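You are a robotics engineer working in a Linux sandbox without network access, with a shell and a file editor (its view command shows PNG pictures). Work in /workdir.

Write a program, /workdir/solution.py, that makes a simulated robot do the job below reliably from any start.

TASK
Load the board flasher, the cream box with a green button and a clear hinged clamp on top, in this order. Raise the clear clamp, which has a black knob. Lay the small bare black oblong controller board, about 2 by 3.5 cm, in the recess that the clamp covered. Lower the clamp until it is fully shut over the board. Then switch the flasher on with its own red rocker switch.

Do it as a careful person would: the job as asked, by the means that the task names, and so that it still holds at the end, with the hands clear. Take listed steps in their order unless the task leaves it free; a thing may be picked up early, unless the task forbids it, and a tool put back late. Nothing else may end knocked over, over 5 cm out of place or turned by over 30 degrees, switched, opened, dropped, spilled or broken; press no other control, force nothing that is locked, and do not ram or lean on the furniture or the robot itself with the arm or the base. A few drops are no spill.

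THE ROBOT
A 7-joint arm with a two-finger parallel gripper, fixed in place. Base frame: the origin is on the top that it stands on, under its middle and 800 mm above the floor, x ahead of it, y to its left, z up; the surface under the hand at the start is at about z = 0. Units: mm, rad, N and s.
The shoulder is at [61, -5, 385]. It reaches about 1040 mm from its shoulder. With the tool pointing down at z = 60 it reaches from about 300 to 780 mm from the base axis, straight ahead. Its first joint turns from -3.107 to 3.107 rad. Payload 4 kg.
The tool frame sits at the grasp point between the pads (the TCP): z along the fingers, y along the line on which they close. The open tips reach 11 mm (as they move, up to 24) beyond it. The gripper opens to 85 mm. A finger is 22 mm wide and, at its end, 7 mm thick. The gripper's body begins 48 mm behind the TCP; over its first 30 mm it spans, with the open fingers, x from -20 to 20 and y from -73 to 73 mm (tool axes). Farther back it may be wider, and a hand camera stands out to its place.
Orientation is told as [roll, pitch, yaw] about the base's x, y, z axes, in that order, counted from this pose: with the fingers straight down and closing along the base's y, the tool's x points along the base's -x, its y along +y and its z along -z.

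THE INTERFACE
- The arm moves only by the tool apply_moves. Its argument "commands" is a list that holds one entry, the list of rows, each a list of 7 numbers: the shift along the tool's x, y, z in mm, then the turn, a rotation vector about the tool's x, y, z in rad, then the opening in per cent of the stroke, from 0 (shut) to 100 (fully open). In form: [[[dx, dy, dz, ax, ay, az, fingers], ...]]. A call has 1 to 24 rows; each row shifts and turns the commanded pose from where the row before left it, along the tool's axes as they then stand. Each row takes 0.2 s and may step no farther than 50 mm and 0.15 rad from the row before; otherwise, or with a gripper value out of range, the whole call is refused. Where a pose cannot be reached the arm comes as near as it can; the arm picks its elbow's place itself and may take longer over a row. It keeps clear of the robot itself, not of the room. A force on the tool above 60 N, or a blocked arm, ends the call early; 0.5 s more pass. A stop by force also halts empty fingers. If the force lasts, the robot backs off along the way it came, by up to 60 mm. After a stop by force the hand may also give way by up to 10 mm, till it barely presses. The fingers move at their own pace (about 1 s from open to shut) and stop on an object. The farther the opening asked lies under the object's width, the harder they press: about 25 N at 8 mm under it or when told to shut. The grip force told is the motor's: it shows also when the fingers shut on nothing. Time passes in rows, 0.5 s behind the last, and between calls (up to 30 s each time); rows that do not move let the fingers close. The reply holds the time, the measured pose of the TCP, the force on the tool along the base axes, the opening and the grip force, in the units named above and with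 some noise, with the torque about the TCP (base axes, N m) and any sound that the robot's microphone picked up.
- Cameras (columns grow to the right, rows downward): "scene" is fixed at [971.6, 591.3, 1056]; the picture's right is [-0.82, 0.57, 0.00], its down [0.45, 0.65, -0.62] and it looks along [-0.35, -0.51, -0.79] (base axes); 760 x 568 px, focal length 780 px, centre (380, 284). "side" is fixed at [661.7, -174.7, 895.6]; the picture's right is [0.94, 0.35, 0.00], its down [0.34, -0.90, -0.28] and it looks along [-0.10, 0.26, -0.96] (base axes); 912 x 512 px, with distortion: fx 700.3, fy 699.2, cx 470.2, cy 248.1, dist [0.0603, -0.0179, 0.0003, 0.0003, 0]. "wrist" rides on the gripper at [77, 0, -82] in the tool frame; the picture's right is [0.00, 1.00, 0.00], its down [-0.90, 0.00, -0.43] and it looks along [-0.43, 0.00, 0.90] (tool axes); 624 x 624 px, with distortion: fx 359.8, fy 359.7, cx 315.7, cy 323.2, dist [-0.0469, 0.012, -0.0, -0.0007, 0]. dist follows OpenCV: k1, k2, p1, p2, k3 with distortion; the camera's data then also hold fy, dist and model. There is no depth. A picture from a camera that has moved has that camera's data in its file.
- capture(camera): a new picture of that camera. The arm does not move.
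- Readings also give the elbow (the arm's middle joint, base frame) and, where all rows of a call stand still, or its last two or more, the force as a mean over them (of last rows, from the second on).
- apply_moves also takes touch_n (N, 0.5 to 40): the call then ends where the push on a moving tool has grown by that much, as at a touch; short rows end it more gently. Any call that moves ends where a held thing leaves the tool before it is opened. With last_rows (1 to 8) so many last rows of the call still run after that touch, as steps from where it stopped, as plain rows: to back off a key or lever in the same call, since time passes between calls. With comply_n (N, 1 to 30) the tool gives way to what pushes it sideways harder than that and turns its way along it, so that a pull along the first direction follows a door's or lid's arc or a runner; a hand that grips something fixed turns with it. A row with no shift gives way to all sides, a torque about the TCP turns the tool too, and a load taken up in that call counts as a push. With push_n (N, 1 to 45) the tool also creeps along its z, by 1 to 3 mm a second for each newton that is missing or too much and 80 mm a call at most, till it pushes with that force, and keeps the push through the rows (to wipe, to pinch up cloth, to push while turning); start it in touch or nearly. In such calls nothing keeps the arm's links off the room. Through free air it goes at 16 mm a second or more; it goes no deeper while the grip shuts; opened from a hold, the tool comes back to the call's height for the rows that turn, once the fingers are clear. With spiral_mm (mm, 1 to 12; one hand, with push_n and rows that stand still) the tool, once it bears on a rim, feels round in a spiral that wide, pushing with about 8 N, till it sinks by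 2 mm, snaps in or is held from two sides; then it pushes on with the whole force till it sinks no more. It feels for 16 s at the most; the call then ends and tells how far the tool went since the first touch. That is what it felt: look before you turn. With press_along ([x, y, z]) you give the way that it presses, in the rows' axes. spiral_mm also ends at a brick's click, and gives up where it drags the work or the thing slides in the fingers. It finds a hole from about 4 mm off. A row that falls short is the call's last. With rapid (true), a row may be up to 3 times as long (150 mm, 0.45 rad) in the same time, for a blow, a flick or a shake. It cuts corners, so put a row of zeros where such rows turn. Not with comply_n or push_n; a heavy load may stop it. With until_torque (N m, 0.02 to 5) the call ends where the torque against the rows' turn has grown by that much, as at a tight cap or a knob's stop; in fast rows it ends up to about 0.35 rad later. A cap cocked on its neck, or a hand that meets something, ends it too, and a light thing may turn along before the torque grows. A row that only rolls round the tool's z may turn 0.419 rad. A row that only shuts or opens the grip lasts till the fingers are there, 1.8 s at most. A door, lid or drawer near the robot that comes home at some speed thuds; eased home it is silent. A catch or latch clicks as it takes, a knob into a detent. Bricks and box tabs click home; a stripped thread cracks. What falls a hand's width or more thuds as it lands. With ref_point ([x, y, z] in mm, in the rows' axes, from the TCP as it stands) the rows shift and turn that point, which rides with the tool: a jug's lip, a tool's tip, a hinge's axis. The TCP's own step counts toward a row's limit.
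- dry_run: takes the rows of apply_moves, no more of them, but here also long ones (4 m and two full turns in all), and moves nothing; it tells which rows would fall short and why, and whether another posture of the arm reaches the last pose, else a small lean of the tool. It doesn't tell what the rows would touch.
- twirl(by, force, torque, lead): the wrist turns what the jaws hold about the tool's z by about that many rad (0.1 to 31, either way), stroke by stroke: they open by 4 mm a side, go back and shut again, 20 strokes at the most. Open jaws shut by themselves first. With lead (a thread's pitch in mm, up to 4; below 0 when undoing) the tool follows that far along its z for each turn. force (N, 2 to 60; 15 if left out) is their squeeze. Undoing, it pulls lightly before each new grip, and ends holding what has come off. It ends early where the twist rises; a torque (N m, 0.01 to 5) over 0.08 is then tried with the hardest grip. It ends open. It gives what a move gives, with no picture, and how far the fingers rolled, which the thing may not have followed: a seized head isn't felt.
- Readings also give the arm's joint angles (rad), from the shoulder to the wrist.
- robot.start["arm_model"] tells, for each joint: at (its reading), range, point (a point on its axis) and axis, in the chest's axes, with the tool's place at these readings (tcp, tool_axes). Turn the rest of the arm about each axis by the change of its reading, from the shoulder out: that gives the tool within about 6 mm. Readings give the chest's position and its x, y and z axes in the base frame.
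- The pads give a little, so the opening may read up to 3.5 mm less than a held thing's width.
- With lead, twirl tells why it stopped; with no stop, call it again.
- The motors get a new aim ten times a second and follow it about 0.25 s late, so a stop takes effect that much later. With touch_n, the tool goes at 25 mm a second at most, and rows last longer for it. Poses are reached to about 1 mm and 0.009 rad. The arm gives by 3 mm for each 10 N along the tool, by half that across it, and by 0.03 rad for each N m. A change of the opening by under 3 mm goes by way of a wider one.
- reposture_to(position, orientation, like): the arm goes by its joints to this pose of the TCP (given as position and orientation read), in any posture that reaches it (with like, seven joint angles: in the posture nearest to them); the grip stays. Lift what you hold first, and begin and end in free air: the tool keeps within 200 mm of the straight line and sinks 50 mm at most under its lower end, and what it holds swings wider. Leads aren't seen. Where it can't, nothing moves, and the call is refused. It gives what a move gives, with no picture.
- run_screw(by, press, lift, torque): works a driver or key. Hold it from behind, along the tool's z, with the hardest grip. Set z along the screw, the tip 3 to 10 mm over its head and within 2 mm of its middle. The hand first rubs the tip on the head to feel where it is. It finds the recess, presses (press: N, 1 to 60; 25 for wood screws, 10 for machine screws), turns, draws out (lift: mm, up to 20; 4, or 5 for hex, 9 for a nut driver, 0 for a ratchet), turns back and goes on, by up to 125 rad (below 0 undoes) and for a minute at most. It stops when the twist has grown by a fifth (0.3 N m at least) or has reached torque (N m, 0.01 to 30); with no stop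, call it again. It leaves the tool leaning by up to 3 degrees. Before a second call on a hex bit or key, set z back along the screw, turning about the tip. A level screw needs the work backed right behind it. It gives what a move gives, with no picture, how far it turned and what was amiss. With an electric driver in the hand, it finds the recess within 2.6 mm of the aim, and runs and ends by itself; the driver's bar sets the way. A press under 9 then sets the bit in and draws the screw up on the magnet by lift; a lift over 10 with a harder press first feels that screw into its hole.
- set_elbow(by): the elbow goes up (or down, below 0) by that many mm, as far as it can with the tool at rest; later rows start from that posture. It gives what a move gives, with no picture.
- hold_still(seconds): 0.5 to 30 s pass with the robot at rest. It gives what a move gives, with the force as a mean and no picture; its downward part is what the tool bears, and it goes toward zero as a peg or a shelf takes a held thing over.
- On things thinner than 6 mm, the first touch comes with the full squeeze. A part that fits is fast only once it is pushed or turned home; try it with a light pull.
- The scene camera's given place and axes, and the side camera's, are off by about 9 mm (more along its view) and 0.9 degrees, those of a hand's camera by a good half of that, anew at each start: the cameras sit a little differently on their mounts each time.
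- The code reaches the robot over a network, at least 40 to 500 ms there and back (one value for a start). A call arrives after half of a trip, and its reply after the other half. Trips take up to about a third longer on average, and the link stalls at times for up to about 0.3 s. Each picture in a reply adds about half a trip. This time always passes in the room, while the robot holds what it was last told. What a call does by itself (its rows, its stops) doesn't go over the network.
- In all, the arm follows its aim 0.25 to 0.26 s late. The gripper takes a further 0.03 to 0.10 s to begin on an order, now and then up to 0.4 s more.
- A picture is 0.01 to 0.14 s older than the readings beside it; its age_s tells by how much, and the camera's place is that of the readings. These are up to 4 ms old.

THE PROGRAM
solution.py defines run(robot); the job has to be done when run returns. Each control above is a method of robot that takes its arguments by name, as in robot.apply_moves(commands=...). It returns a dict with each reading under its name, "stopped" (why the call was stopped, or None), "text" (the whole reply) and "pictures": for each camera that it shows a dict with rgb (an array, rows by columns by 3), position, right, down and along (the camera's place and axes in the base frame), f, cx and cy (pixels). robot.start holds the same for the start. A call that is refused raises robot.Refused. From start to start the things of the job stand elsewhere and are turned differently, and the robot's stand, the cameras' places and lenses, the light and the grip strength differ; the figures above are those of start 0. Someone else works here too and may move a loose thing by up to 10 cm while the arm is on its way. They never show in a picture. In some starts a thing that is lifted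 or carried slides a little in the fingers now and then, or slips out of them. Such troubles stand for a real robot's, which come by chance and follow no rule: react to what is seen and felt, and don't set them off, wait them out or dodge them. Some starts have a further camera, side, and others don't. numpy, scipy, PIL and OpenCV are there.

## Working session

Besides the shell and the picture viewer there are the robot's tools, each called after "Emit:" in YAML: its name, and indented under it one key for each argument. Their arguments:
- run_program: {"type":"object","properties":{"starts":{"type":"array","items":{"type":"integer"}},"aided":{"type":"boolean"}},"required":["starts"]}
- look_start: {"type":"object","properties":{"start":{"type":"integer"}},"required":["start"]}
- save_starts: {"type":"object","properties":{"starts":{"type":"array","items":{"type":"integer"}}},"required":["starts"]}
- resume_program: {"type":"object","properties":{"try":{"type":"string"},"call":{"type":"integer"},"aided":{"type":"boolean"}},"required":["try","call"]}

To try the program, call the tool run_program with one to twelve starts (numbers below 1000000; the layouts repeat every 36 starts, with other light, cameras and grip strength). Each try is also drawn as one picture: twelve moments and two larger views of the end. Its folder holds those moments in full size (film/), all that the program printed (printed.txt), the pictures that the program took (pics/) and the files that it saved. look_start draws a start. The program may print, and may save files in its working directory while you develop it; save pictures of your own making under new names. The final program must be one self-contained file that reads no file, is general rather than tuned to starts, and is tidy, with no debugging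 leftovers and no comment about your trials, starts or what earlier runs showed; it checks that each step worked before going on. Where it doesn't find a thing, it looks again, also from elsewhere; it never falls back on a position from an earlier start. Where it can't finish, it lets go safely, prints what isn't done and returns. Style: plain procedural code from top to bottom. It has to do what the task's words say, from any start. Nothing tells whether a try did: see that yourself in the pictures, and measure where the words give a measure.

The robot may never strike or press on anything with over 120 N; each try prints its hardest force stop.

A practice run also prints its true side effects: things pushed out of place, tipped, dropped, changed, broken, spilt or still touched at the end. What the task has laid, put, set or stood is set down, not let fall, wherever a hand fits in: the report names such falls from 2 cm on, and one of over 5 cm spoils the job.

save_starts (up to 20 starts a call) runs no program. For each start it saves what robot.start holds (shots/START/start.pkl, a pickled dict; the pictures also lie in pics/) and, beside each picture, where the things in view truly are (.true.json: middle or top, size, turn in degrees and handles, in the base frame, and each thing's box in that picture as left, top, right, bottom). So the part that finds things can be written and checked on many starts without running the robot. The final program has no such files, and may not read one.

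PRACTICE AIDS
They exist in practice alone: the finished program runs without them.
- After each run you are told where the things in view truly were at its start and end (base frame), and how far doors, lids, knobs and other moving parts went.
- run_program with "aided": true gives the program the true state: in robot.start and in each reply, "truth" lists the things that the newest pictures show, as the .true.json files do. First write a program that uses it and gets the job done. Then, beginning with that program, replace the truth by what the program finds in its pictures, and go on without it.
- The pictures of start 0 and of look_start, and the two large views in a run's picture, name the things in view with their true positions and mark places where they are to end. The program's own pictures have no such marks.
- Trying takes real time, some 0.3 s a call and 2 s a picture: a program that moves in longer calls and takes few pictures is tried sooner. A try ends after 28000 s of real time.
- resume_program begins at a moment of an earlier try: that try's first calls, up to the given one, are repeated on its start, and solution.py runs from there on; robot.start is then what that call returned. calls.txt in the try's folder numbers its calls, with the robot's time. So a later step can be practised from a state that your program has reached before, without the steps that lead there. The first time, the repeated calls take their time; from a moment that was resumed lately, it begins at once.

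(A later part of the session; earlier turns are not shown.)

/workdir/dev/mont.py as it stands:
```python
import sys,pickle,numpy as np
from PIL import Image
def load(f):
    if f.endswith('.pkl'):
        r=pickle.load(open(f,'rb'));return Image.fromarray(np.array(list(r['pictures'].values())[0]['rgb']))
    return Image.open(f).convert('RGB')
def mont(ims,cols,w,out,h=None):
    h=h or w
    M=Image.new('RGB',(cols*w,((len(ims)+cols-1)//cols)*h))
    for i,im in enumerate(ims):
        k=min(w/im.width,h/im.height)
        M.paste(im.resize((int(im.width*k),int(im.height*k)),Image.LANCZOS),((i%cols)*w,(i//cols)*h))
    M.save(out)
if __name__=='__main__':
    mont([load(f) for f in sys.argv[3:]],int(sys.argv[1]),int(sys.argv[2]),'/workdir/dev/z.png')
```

```bash
cd /workdir/dev && cat p3_move.py && cat devwrap.py && cat pr.sh && cat lib2.py
```

```text
# ---------------------------------------------------------------- moving

def begin(robot):
    model = robot.start["arm_model"]
    joints = np.array(model["point"], float)
    state.update(robot=robot, reply=robot.start, mount=np.zeros(6), camera_shift=np.zeros(3), opening=STROKE,
                 flasher=None, clamp=0.0, board=None, picked_at=None)
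    state["command"] = tool_pose()
    state["shoulder"] = np.array(robot.start["chest position"]) + joints[1]
    state["wrist_to_tcp"] = np.linalg.norm(joints[5] - model["tcp"])
    state["span"] = np.linalg.norm(joints[3] - joints[1]) + np.linalg.norm(joints[5] - joints[3]) - 12


def tool_pose():
    reply = state["reply"]
    return np.array(reply["position"], float), Rotation.from_euler("xyz", reply["orientation"]).as_matrix() @ DOWN


def grip_width():
    return state["reply"]["grip_width"]


def shifted(pose, shift):
    return pose[0] + shift, pose[1]


def placed(point, axes, tool_point):
    """The tool pose with these axes that brings a point of the tool to the given one."""
    return point - axes @ tool_point, axes


def in_reach(pose):
    return np.linalg.norm(pose[0] - state["wrist_to_tcp"] * pose[1][:, 2] - state["shoulder"]) < state["span"]


def azimuth(point):
    return heading(point - state["shoulder"])


def move(poses, opening=None, step=40.0, rest=1, **options):
    """Go through these tool poses in straight lines. Gives why the move was stopped, or None."""
    if opening is not None:
        state["opening"] = opening
    fingers = float(np.clip(100 * state["opening"] / STROKE, 0, 100))
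    position, axes = state["command"]
    rows = []
    for goal, goal_axes in poses:
        spin = turn_vector(axes.T @ goal_axes)
        count = int(max(1, np.ceil(np.linalg.norm(goal - position) / step), np.ceil(np.linalg.norm(spin) / 0.13)))
        for _ in range(count):
            rows.append([*map(float, (goal - position) @ axes / count), *map(float, spin / count), fingers])
            axes = axes @ turn(spin / count)
        position = goal
    rows += [[0.0] * 6 + [fingers]] * rest
    for first in range(0, len(rows), 24):
        state["reply"] = state["robot"].apply_moves(commands=[rows[first:first + 24]], **options)
        if state["reply"]["stopped"]:
            state["command"] = tool_pose()
            return state["reply"]["stopped"]
    state["command"] = position, axes
    return None


def glide(poses, opening=None, step=40.0, **options):
    """A move that is expected to meet nothing."""
    stopped = move(poses, opening, step, **options)
    if stopped:
        raise Setback(stopped)


def sneak(pose):
    """A slow move among things, which ends at once if it meets one."""
    glide([pose], step=8.0, touch_n=8)


def feel(shift, newtons):
    """Creep along this shift until the tool is pushed back. Tells whether it was."""
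    return bool(move([shifted(state["command"], shift)], step=1.5, rest=0, touch_n=newtons))


def rise(height):
    glide([shifted(state["command"], height * EZ)], step=20.0)


def set_fingers(opening):
    move([], opening, rest=3)


def leaning(yaw, lean):
    """Tool axes for a yaw (0: camera towards -x) and a lean given as a level rotation vector."""
    return turn(lean) @ turn(yaw * EZ) @ DOWN


def yaw_and_lean(axes):
    pivot = np.cross(-EZ, axes[:, 2])
    lean = pivot * np.arcsin(np.linalg.norm(pivot)) / max(np.linalg.norm(pivot), 1e-9)
    return heading((turn(-lean) @ axes @ DOWN)[:, 0]), lean


def outward_lean(point, angle):
    return angle * turn(azimuth(point) * EZ) @ -EY


def hand_axes(frame, pitch, roll):
    """Tool axes that close along a frame's X with the camera on its -Y side; pitch leans the hand to +Y, roll to +X."""
    return frame @ turn(roll * EY) @ turn(-pitch * EX) @ leaning(np.pi / 2, np.zeros(3))


def choose_lean(point, tool_point, pitches, wanted, roll_weight=3.0, rolls=np.arange(-0.6, 0.61, 0.02)):
    """The (pitch, roll) nearest the wanted pitch with which the tool reaches a point of the flasher."""
    flasher = state["flasher"]
    for pitch, roll in sorted(itertools.product(pitches, rolls),
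                              key=lambda lean: np.hypot(lean[0] - wanted, roll_weight * lean[1])):
        if in_reach(placed(to_base(flasher, point), hand_axes(flasher[1], pitch, roll), tool_point)):
            return pitch, roll
    raise Setback("the flasher is out of reach")


def travel(goal, height, opening=None, via=()):
    """Rise to that height, cross to above the goal, turning the way the wrist allows, and go down to it."""
    start, start_axes = state["command"]
    (start_yaw, start_lean), (goal_yaw, goal_lean) = yaw_and_lean(start_axes), yaw_and_lean(goal[1])
    joints = state["reply"]["joint angles"]
    wound = joints[6] + joints[4] * np.cos(joints[5])
    start_twist = wound + wrap(start_yaw - np.pi - azimuth(start) - wound)
    goal_twist = wrap(goal_yaw - np.pi - azimuth(goal[0]))
    corners = np.array([[x, y, max(z, height)] for x, y, z in (start, *via, goal[0])])
    along = np.r_[0, np.cumsum(np.linalg.norm(np.diff(corners, axis=0), axis=1) + 1e-6)]
    count = int(max(1, np.ceil(abs(goal_twist - start_twist) / 0.115), np.ceil(along[-1] / 35)))
    poses = []
    for share in np.linspace(0, 1, count + 1):
        position = np.array([np.interp(share * along[-1], along, values) for values in corners.T])
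        yaw = np.pi + azimuth(position) + start_twist + share * (goal_twist - start_twist)
        lean = start_lean + share * (goal_lean - start_lean)
        for extra in np.arange(0, 0.6, 0.02):
            pose = position, leaning(yaw, lean + outward_lean(position, extra))
            if in_reach(pose):
                break
        poses.append(pose)
    glide(poses + [goal], opening)


def capture(camera="wrist"):
    picture = state["robot"].capture(camera=camera)["pictures"][camera]
    return make_view(picture, tool_pose() if camera == "wrist" else None)


def look_at(target, distance, twist=0.0, lean=CAMERA_TILT):
    """A wrist picture of the target. At twist 0 the camera rides on the side away from the robot."""
    sight = np.array([-np.sin(CAMERA_TILT), 0, np.cos(CAMERA_TILT)])
    for angle in np.arange(lean, 1.0, 0.02):
        axes = leaning(np.pi + azimuth(target) + twist, outward_lean(target, angle))
        pose = placed(target, axes, CAMERA_IN_TOOL + distance * sight)
        if in_reach(pose):
            break
    travel(pose, CLEAR_Z, None if state["picked_at"] else STROKE)
    return capture()



import pickle as _pk, time as _tm
np.set_printoptions(precision=2,suppress=True,linewidth=160)
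def show(po): return 'None' if po is None else f"{np.round(po[0],2)} rpy {np.round(Rotation.from_matrix(po[1]).as_euler('xyz',degrees=True),1)}"
_out=open('log.txt','w')
def _p(*a): print(*a,file=_out,flush=True)
_snap={}
class _Spy:
    def __init__(s,r): s.r=r;s.start=r.start;s.Refused=r.Refused;s.n=0;s.log=[]
    def __getattr__(s,k):
        def f(**a):
            r=getattr(s.r,k)(**a);s.n+=1
            s.log.append((s.n,k,a,{x:y for x,y in r.items() if x!='pictures'}));_snap[s.n]={x:y for x,y in state.items() if x not in('robot','reply')}
            if 'position' in r:
                extra=[l for l in r['text'].split('\n') if l.split(':')[0] not in ('t','position','orientation','contact_force','grip_width','gripper_force','joint angles','elbow','chest position','chest axes','ft_torque','mean force','mean torque',"joints allow a turn about the tool's z of") and l!=r['stopped']]
                _p(f"   #{s.n} t{r['t']} {r['position']} {r['orientation']} F{r.get('mean force',r['contact_force'])} w{r['grip_width']} q{np.round(r['joint angles'],2)}",r['stopped'] or '',*extra)
            elif 'truth' in r:
                _p(f'   #{s.n} {k}',*[(t['name'].split()[-1],*[t[x] for x in ('now','top','yaw','tilt') if x in t],*([t['centre'],t['foot_top_z']] if t['name']=='controller board' else [])) for t in r['truth'] if t['name'] in('flasher clamp','controller board','flasher switch','flasher nest')])
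            else: _p(f'   #{s.n} {k}',r['text'][:300].replace('\n',' | '))
            return r
        return f
def _fmt(x):
    if isinstance(x,tuple) and len(x)==2 and getattr(x[1],'shape',0)==(3,3): return show(x)
    if isinstance(x,(tuple,list)): return '('+' '.join(map(_fmt,x))+')'
    if isinstance(x,(float,np.floating)): return f'{x:.3f}'
    return str(x)
def _wrap(name,enter=False):
    f=globals().get(name)
    if f is None: return
    def g(*a,**k):
        if enter: _p('>>',name)
        try: r=f(*a,**k)
        except Setback as e:
            _p('!!',name,e);raise
        if not enter: _p(' =',name,_fmt(r))
        if name=='line_up': _p(' = lined up',show(compose(inverse(state['flasher']),compose(tool_pose(),a[0]))))
        return r
    globals()[name]=g
for _n in 'spot_flasher fit_flasher clamp_angle spot_boards fit_board calibrate_mount grip_pitch board_in_hand board_on_flasher is_seated line_up display_is_lit'.split(): _wrap(_n)
for _n in 'find_flasher find_board swing_clamp pick_board lay_board switch_on let_go raise_clamp lower_clamp ease_in seat_board'.split(): _wrap(_n,True)
_run=run
def run(robot):
    spy=_Spy(robot)
    try:_run(spy)
    finally:
        _p('mount',state.get('mount'),'cpu',_tm.process_time());_pk.dump((spy.log,state.get('mount')),open('log.pkl','wb'));_pk.dump(_snap,open('snap.pkl','wb'))
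#!/bin/bash
sed -e 's/ q\[[^]]*\]//' -e 's/; the commanded pose.*//' -e "s/('switch', -*12.0)//" -e "s/stopped in row [0-9]*: the force on the tool changed.*/TOUCH/" -e "s/  */ /g" /workdir/runs/$1*/log.txt | cut -c1-${2:-200}
exec(open('/workdir/dev/p1_head.py').read()+open('/workdir/dev/p2_see.py').read()+open('/workdir/dev/p3_move.py').read())
import json,glob,pickle,time,sys
from PIL import Image
np.set_printoptions(precision=2,suppress=True,linewidth=160)
def show(po): return f"{np.round(po[0],2)} rpy {np.round(Rotation.from_matrix(po[1]).as_euler('xyz',degrees=True),2)}"
def rdir(r): return glob.glob(f'/workdir/runs/{r}*')[0]
def PV(r,n,cam='wrist'):
    p=json.load(open(f'{rdir(r)}/pics/{n:03d}_{cam}.json'));p['rgb']=np.array(Image.open(f'{rdir(r)}/pics/{n:03d}_{cam}.png').convert('RGB'))
    return make_view(p,(0,0) if cam=='wrist' else None)
def LOG(r):
    log,m=pickle.load(open(rdir(r)+'/log.pkl','rb'));state['mount']=m;state['camera_shift']=SNAP(r)[max(SNAP(r))]['camera_shift'] if int(r[:3])>9 else np.zeros(3);return log
def TP(log,n):
    state['reply']=[l[3] for l in log if l[0]<=n and 'position' in l[3]][-1];return tool_pose()
def CAPS(r):
    """[(call number, view, tool pose)] of all captures"""
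    log=LOG(r);fs=sorted(f for f in glob.glob(rdir(r)+'/pics/*.png') if '/000_' not in f)
    ns=[l[0] for l in log if l[1]=='capture'];assert len(ns)==len(fs),(len(ns),len(fs))
    return {n:(f,PV(r,int(f.split('/')[-1].split('_')[0]),f.split('_')[-1][:-4]),TP(log,n) if n>2 else None) for n,f in zip(ns,fs)}
from mont import mont
def crop(v,pt,half=60,k=5,marks=()):
    c=project(v,np.array(pt,float)).round().astype(int)
    im=Image.fromarray(v['rgb']).crop((c[0]-half,c[1]-half,c[0]+half,c[1]+half)).resize((2*half*k,)*2,Image.BICUBIC)
    a=np.array(im)
    for pts,col in marks:
        px=((project(v,pts)-c+half+.5)*k-.5)*16
        cv2.polylines(a,[px.round().astype(np.int32)],True,col,1,cv2.LINE_AA,4)
    return Image.fromarray(a)
def rect(po,x0,x1,y0,y1,z): return to_base(po,[[x0,y0,z],[x1,y0,z],[x1,y1,z],[x0,y1,z]])
def P(p,r): return np.array(p,float),Rotation.from_euler('xyz',r,degrees=True).as_matrix()

@functools.cache
def SNAP(r): return pickle.load(open(rdir(r)+'/snap.pkl','rb'))
```

```bash
cd /workdir/dev && cat p4_main.py
```

```text
# ---------------------------------------------------------------- finding things

def bench_views():
    """Pictures of the bench, each with the place it is of: by the fixed cameras, then by the wrist's from all over."""
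    cameras = [camera for camera in state["robot"].start["pictures"] if camera != "wrist"]
    views = [capture(camera) for camera in cameras]
    middle = on_level(views[0], views[0]["centre"], 0)[0] if state["flasher"] is None else state["flasher"][0]
    spots = [state["shoulder"] * [1, 1, 0] + reach * turn((azimuth(middle) + bearing) * EZ) @ EX
             for reach, bearing in ((480, 0), (480, 0.5), (720, 0.35), (720, 0), (720, -0.35), (480, -0.5))]
    for view in views:
        yield view, spots[0], 400
    for spot in spots:
        yield look_at(spot, 340, 0, 0.3), spot, 240


def locate_flasher(views, guess):
    """The flasher's exact pose in these wrist views, or None if they don't show it well."""
    for score, pose in itertools.chain([(1.0, guess)], map(spot_flasher, views)):
        if score > 0.4:
            pose, share = fit_flasher(views, (np.r_[pose[0][:2], guess[0][2]], pose[1]), case_walls(), (6, 3, 1.5))
            if share > 0.55:
                return pose
    return None


def locate_recess(views):
    """Sharpen the flasher's pose on the frame round the recess."""
    pose, share = fit_flasher(views, state["flasher"], nest_walls(), (1.5, 1))
    if share > 0.3:
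        state["flasher"] = pose


def inspect_flasher(guess, stances):
    """Look at the flasher from several sides and note its pose and the clamp's angle. Tells whether it was there."""
    views = [look_at(to_base(guess, [10, -5, TOP_Z]), *stance) for stance in stances]
    if not state["mount"].any() and not calibrate_mount(views):
        return False
    flasher = locate_flasher(views, guess)
    if flasher is not None:
        state["flasher"], state["clamp"] = flasher, clamp_angle(views, flasher)[0]
    return flasher is not None


def find_flasher():
    stances = [(270, 1.2, 0.15), (300, 0, 0.44), (270, -1.2, 0.15)]
    if state["flasher"] is not None and inspect_flasher(state["flasher"], stances):
        return
    if not state["mount"].any():
        stances = [(220, 1.3, 0.15), (300, 0, 0.44), (220, 0, 0.75), (190, 0, 0.44), (220, -1.3, 0.15)]
    for view, _, _ in bench_views():
        score, guess = spot_flasher(view)
        if score > 0.4 and inspect_flasher(guess, stances):
            return
    raise Setback("the flasher was not found")


def approach(plan, height, opening=None, via=()):
    """Go to the planned pose by the flasher, until a picture from there shows the flasher where it was."""
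    for _ in range(3):
        believed = state["flasher"]
        travel(plan(), height, opening, via)
        view = capture()
        seen = locate_flasher([view], believed)
        if seen is not None:
            shift, spin = compose(inverse(believed), seen)
            if np.linalg.norm(shift) < 2.5 and abs(heading(spin[:, 0])) < 0.04:
                return view
            state["flasher"] = seen
        find_flasher()
        height, via = CLEAR_Z, ()
    raise Setback("the flasher could not be made out from near")


def board_near(view, point, radius):
    """The board's pose if this wrist view shows it near the point, else None."""
    for z in (point[2], 7.0, SEAT[2], 25.0):
        score, pose = spot_boards(view, z, point, radius, 1)[0]
        if score > 0.6:
            pose, likeness = fit_board([view], pose, (4, 0.2))
            if likeness > 0.7:
                return pose
    return None


def find_board():
    """The board's pose as the wrist camera sees it; it is looked for where it last was, then all over the bench."""
    def places():
        if state["board"] is not None:
            yield state["board"]
        for view, spot, radius in bench_views():
            yield from (pose[0] for score, pose in spot_boards(view, 7.0, spot, radius, 3) if score > 0.66)

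    for place in places():
        board = board_near(look_at(place, 290, 0, 0.2), place, 140)
        if board is not None:
            state["board"] = board[0]
            return board
    raise Setback("the board was not found")


# ---------------------------------------------------------------- the clamp

def knob_path(first, last):
    """Tool poses that carry the pinched knob from one angle of the clamp to another."""
    flasher = state["flasher"]
    pitches = np.arange(-0.7, 0.5, 0.02)
    angles = np.linspace(first, last, 2 + int(abs(last - first) / 0.085))
    roll = max((choose_lean(knob_point(angle), TIP * EZ, pitches, 0, 2.0)[1] for angle in (first, last)), key=abs)
    open_pitch = choose_lean(knob_point(max(first, last)), TIP * EZ, pitches, 0, rolls=[roll])[0]
    pinch = np.array([np.clip(2.5 - 10 * open_pitch, 2.5, 5.5), 0, TIP - 4.5])
    poses = []
    for angle in angles:
        pitch = choose_lean(knob_point(angle), pinch, np.arange(-0.7, 0.5, 0.005), 0, rolls=[roll])[0]
        if angle - pitch < 2.12 or not poses:
            poses.append(placed(to_base(flasher, knob_point(angle)), hand_axes(flasher[1], pitch, roll), pinch))
    return poses


def swing_clamp(angle):
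    """Pinch the knob, lead the clamp along its arc to that angle, let go and look at the result."""
    approach(lambda: shifted(knob_path(state["clamp"], angle)[0], 30 * EZ), CLEAR_Z, 30)
    path = knob_path(state["clamp"], angle)
    sneak(path[0])
    set_fingers(0)
    if abs(grip_width() - 2 * KNOB_RADIUS) < 3.5:
        stopped = move(path[1:])
        if angle == 0 and not stopped:
            feel(-4 * EZ, 4)
    set_fingers(28)
    rise(35)
    find_flasher()


def raise_clamp(attempt):
    find_flasher()
    if state["clamp"] < np.radians(85):
        swing_clamp(CLAMP_OPEN)
    if state["clamp"] < np.radians(85 - 4 * attempt):
        raise Setback("the clamp is not up")


def lower_clamp(attempt):
    if attempt:
        find_flasher()
    swing_clamp(0)
    if state["clamp"] > np.radians(0.7):
        raise Setback("the clamp is not shut")


# ---------------------------------------------------------------- the board

def low_corner(pitch):
    """The middle of the fingertips' lowest edge, in the tool frame."""
    return np.array([-np.sign(pitch) * FINGER_HALF_WIDTH, 0, TIP])


def grip_spot(pitch):
    """Where along the board the fingertips' lowest edge grips it."""
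    return 7.0 if pitch > 0 else -3.0


def grip_pitch():
    """The thin board is gripped with the corners of leaning fingers, leaning as they will have to at the recess."""
    leans = []
    for pitches in (np.arange(-0.2, -0.6, -0.02), np.arange(0.2, 0.33, 0.02)):
        try:
            leans.append(choose_lean([0, grip_spot(pitches[0]), RIM_Z], low_corner(pitches[0]), pitches, -0.05))
        except Setback:
            pass
    if not leans:
        raise Setback("the recess is out of reach")
    return min(leans, key=lambda lean: np.hypot(lean[0] + 0.05, 3 * lean[1]))[0]


def board_in_hand(view, gripped):
    """The held board's pose in the tool frame, starting from how it was gripped."""
    if abs(grip_width() - BOARD_WIDTH) > 2.5:
        raise Setback("the board is not in the fingers")
    board, likeness = fit_board([view], compose(view["tool"], gripped), (0.05, 0.1))
    if likeness < 0.5:
        raise Setback("the board sits askew in the fingers")
    return compose(inverse(view["tool"]), board)


def pick_board(attempt):
    """Take the board by its long edges and lift it. Gives its pose in the tool frame."""
    pitch = grip_pitch()
    spot = np.array([0, (grip_spot(pitch), -9.0, 11.0)[attempt % 3], -BOARD_THICKNESS])

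    def grasp():
        axes = hand_axes(turn(heading(board[1][:, 0]) * EZ), pitch, 0)
        return placed(to_base(board, spot), axes, low_corner(pitch))

    board = find_board()
    travel(shifted(grasp(), 35 * EZ), CLEAR_Z, 26)
    believed, board = board, board_near(capture(), board[0], 50)
    if board is None or np.linalg.norm(board[0] - believed[0]) > 12:
        raise Setback("the board is no longer where it was")
    sneak(shifted(grasp(), 6 * EZ))
    if not feel(-12 * EZ, 4):
        raise Setback("the fingers found nothing under the board")
    state["picked_at"] = tool_pose()
    set_fingers(0)
    lying = compose(inverse(tool_pose()), board)
    lowest = to_local(lying, low_corner(pitch))[2] + BOARD_THICKNESS - 0.3
    gripped = (lying[0] + lowest * lying[1][:, 2]) * [1, 0, 1], lying[1]
    rise(25)
    return board_in_hand(capture(), gripped)


def release_pose(held, gap):
    """The tool pose that holds the board square over the recess, fingers and board that far above the rim."""
    flasher = state["flasher"]
    level_pitch = np.arctan2(held[1][0, 2], -held[1][2, 2])
    pitch, roll = choose_lean([0, 0, RIM_Z + 2], held[0], np.arange(-0.7, 0.33, 0.01), level_pitch)
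    axes = hand_axes(np.eye(3), pitch, roll)
    axes = turn((np.pi / 2 - heading(axes @ held[1][:, 1])) * EZ) @ axes
    signs = np.array(list(itertools.product((-1, 1), (-1, 1), (1,))))
    tips = signs * [FINGER_HALF_WIDTH, BOARD_WIDTH / 2 + FINGER_THICKNESS + 3, TIP]
    corners = to_base(held, signs * [BOARD_WIDTH / 2, BOARD_LENGTH / 2, -BOARD_THICKNESS])
    depth = -((np.vstack([tips, corners]) - held[0]) @ axes.T)[:, 2].min()
    return compose(flasher, placed(np.array([0, 0, RIM_Z + gap + depth]), axes, held[0]))


def line_up(held):
    """The arm settles a little off each aim, so aim anew until the measured pose has the board over the recess."""
    goal = release_pose(held, 1.0)
    glide([goal], step=8.0)
    for attempt in range(40):
        now = tool_pose()
        miss = to_base(goal, held[0]) - to_base(now, held[0])
        spin = turn_vector(goal[1] @ now[1].T)
        across, along, up = np.abs(miss @ state["flasher"][1])
        if max(across + abs(spin[2]) * BOARD_LENGTH / 2, 0.8 * along, 0.25 * up) < 0.2 + 0.008 * attempt:
            return
        position, axes = state["command"]
        glide([placed(position + axes @ held[0] + 0.6 * miss, turn(0.4 * spin) @ axes, held[0])])


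def lay_board(held):
    """Carry the board low, round the raised clamp, and let go of it just over the recess."""
    side, behind, _ = to_local(state["flasher"], tool_pose()[0])
    via = [to_base(state["flasher"], [np.sign(side) * 110, -10, 0])] if behind > 0 else []
    view = approach(lambda: release_pose(held, 30), 100.0, via=via)
    locate_recess([view])
    held = board_in_hand(view, held)
    sneak(release_pose(held, 6))
    view = capture()
    locate_recess([view])
    line_up(board_in_hand(view, held))
    set_fingers(25)
    state["picked_at"], state["board"] = None, to_base(state["flasher"], SEAT)
    rise(40)


def board_on_flasher():
    """The board's pose in the flasher's frame, from two views over the recess."""
    position, axes = state["command"]
    sideways = state["flasher"][1][:, 0]
    views = [capture()]
    glide([(position + 60 * np.sign(sideways @ (state["shoulder"] - position)) * sideways, axes)])
    views.append(capture())
    glide([(position, axes)])
    locate_recess(views)
    board = board_near(views[0], to_base(state["flasher"], SEAT), 45)
    if board is None:
        raise Setback("the board is not at the recess")
    return compose(inverse(state["flasher"]), fit_board(views, board, (4, 0.4))[0])


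def is_seated(board):
    tilt = np.linalg.norm(board[1][:2, 2])
    return np.linalg.norm(board[0][:2]) < 1.6 and board[0][2] < SEAT[2] + 1.1 and tilt < 0.05 and board[1][1, 1] > 0.99


def ease_in(board):
    """Slide a board that rests on the rim into the recess, under the shut fingertips."""
    flasher = state["flasher"]
    downhill = board[1][:, 2] * [1, 1, 0]
    slide = 2.0 * downhill / max(np.linalg.norm(downhill), 0.06) - 2.0 * board[0] * [1, 1, 0]
    slide = np.clip(slide, [-4, -9, 0], [4, 9, 0])
    spot = to_base(board, [0, -3, 0]) - 0.5 * slide
    pitch = grip_pitch()
    roll = choose_lean(spot, low_corner(pitch), [pitch], pitch)[1]
    tip = low_corner(pitch) + np.clip(50 * roll, -4, 4) * EY
    above = placed(to_base(flasher, spot + 6 * EZ), hand_axes(flasher[1], pitch, roll), tip)
    glide([shifted(above, 25 * EZ)], 0)
    sneak(above)
    if feel(-10 * EZ, 3):
        move([], rest=3, push_n=4)
        state["command"] = tool_pose()
        square = turn(-1.5 * heading(board[1][:, 0]) * EZ) @ state["command"][1]
        move([placed(to_base(state["command"], tip) + flasher[1] @ slide, square, tip)], step=0.7, push_n=4)
        state["command"] = tool_pose()
    glide([shifted(state["command"], 10 * EZ), shifted(above, 35 * EZ)], step=20.0)
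    set_fingers(25)


def seat_board(attempt):
    lay_board(pick_board(attempt))
    for _ in range(8):
        board = board_on_flasher()
        if is_seated(board):
            return
        if np.linalg.norm(board[0][:2]) > 8 or board[1][1, 1] < 0.95:
            break
        ease_in(board)
    raise Setback("the board does not lie flat in the recess")


# ---------------------------------------------------------------- the rocker

def switch_on(attempt):
    """Press the rocker's upper half in with the edge of the shut fingertips, until the display lights."""
    edge = np.array([-FINGER_HALF_WIDTH, 0, TIP])
    spot = ROCKER_TOP - 7 * EY

    def ready():
        pitch, roll = choose_lean(spot, edge, np.arange(-0.6, 0.23, 0.02), -0.1, 1.0)
        return placed(to_base(state["flasher"], spot), hand_axes(state["flasher"][1], pitch, roll), edge)

    if attempt:
        find_flasher()
    view = approach(lambda: shifted(ready(), 60 * EZ), CLEAR_Z, STROKE)
    if not display_is_lit(view, state["flasher"]):
        set_fingers(0)
        glide([shifted(ready(), 25 * EZ)], step=20.0)
        sneak(ready())
        feel((12.5 + attempt) * state["flasher"][1][:, 1], 8)
        glide([ready(), shifted(ready(), 60 * EZ)], step=20.0)
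        if not display_is_lit(capture(), state["flasher"]):
            raise Setback("the display is dark")


# ---------------------------------------------------------------- the job

def let_go():
    """Put the board back if it is held, open the fingers and lift the hand clear."""
    if state["picked_at"]:
        if grip_width() > 5:
            with contextlib.suppress(Setback):
                travel(shifted(state["picked_at"], 8 * EZ), CLEAR_Z)
                feel(-12 * EZ, 4)
        state["picked_at"], state["board"] = None, np.r_[tool_pose()[0][:2], 7.0]
    set_fingers(max(28, grip_width()))
    move([shifted(state["command"], max(0.0, CLEAR_Z - state["command"][0][2]) * EZ)], step=20.0)


def persist(step):
    """Try a step until it has worked, starting anew with an empty hand after each setback."""
    for attempt in range(6):
        try:
            step(attempt)
            return True
        except (Setback, state["robot"].Refused) as setback:
            print("Setback:", setback)
            let_go()
    return False


def run(robot):
    begin(robot)
    steps = [("raising the clamp", raise_clamp), ("laying the board in the recess", seat_board),
             ("shutting the clamp", lower_clamp), ("switching the flasher on", switch_on)]
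    for index, (_, step) in enumerate(steps):
        if not persist(step):
            print("Not done:", ", ".join(name for name, _ in steps[index:]))
            return
    let_go()
    print("The board is clamped in the flasher and the flasher is on.")
```

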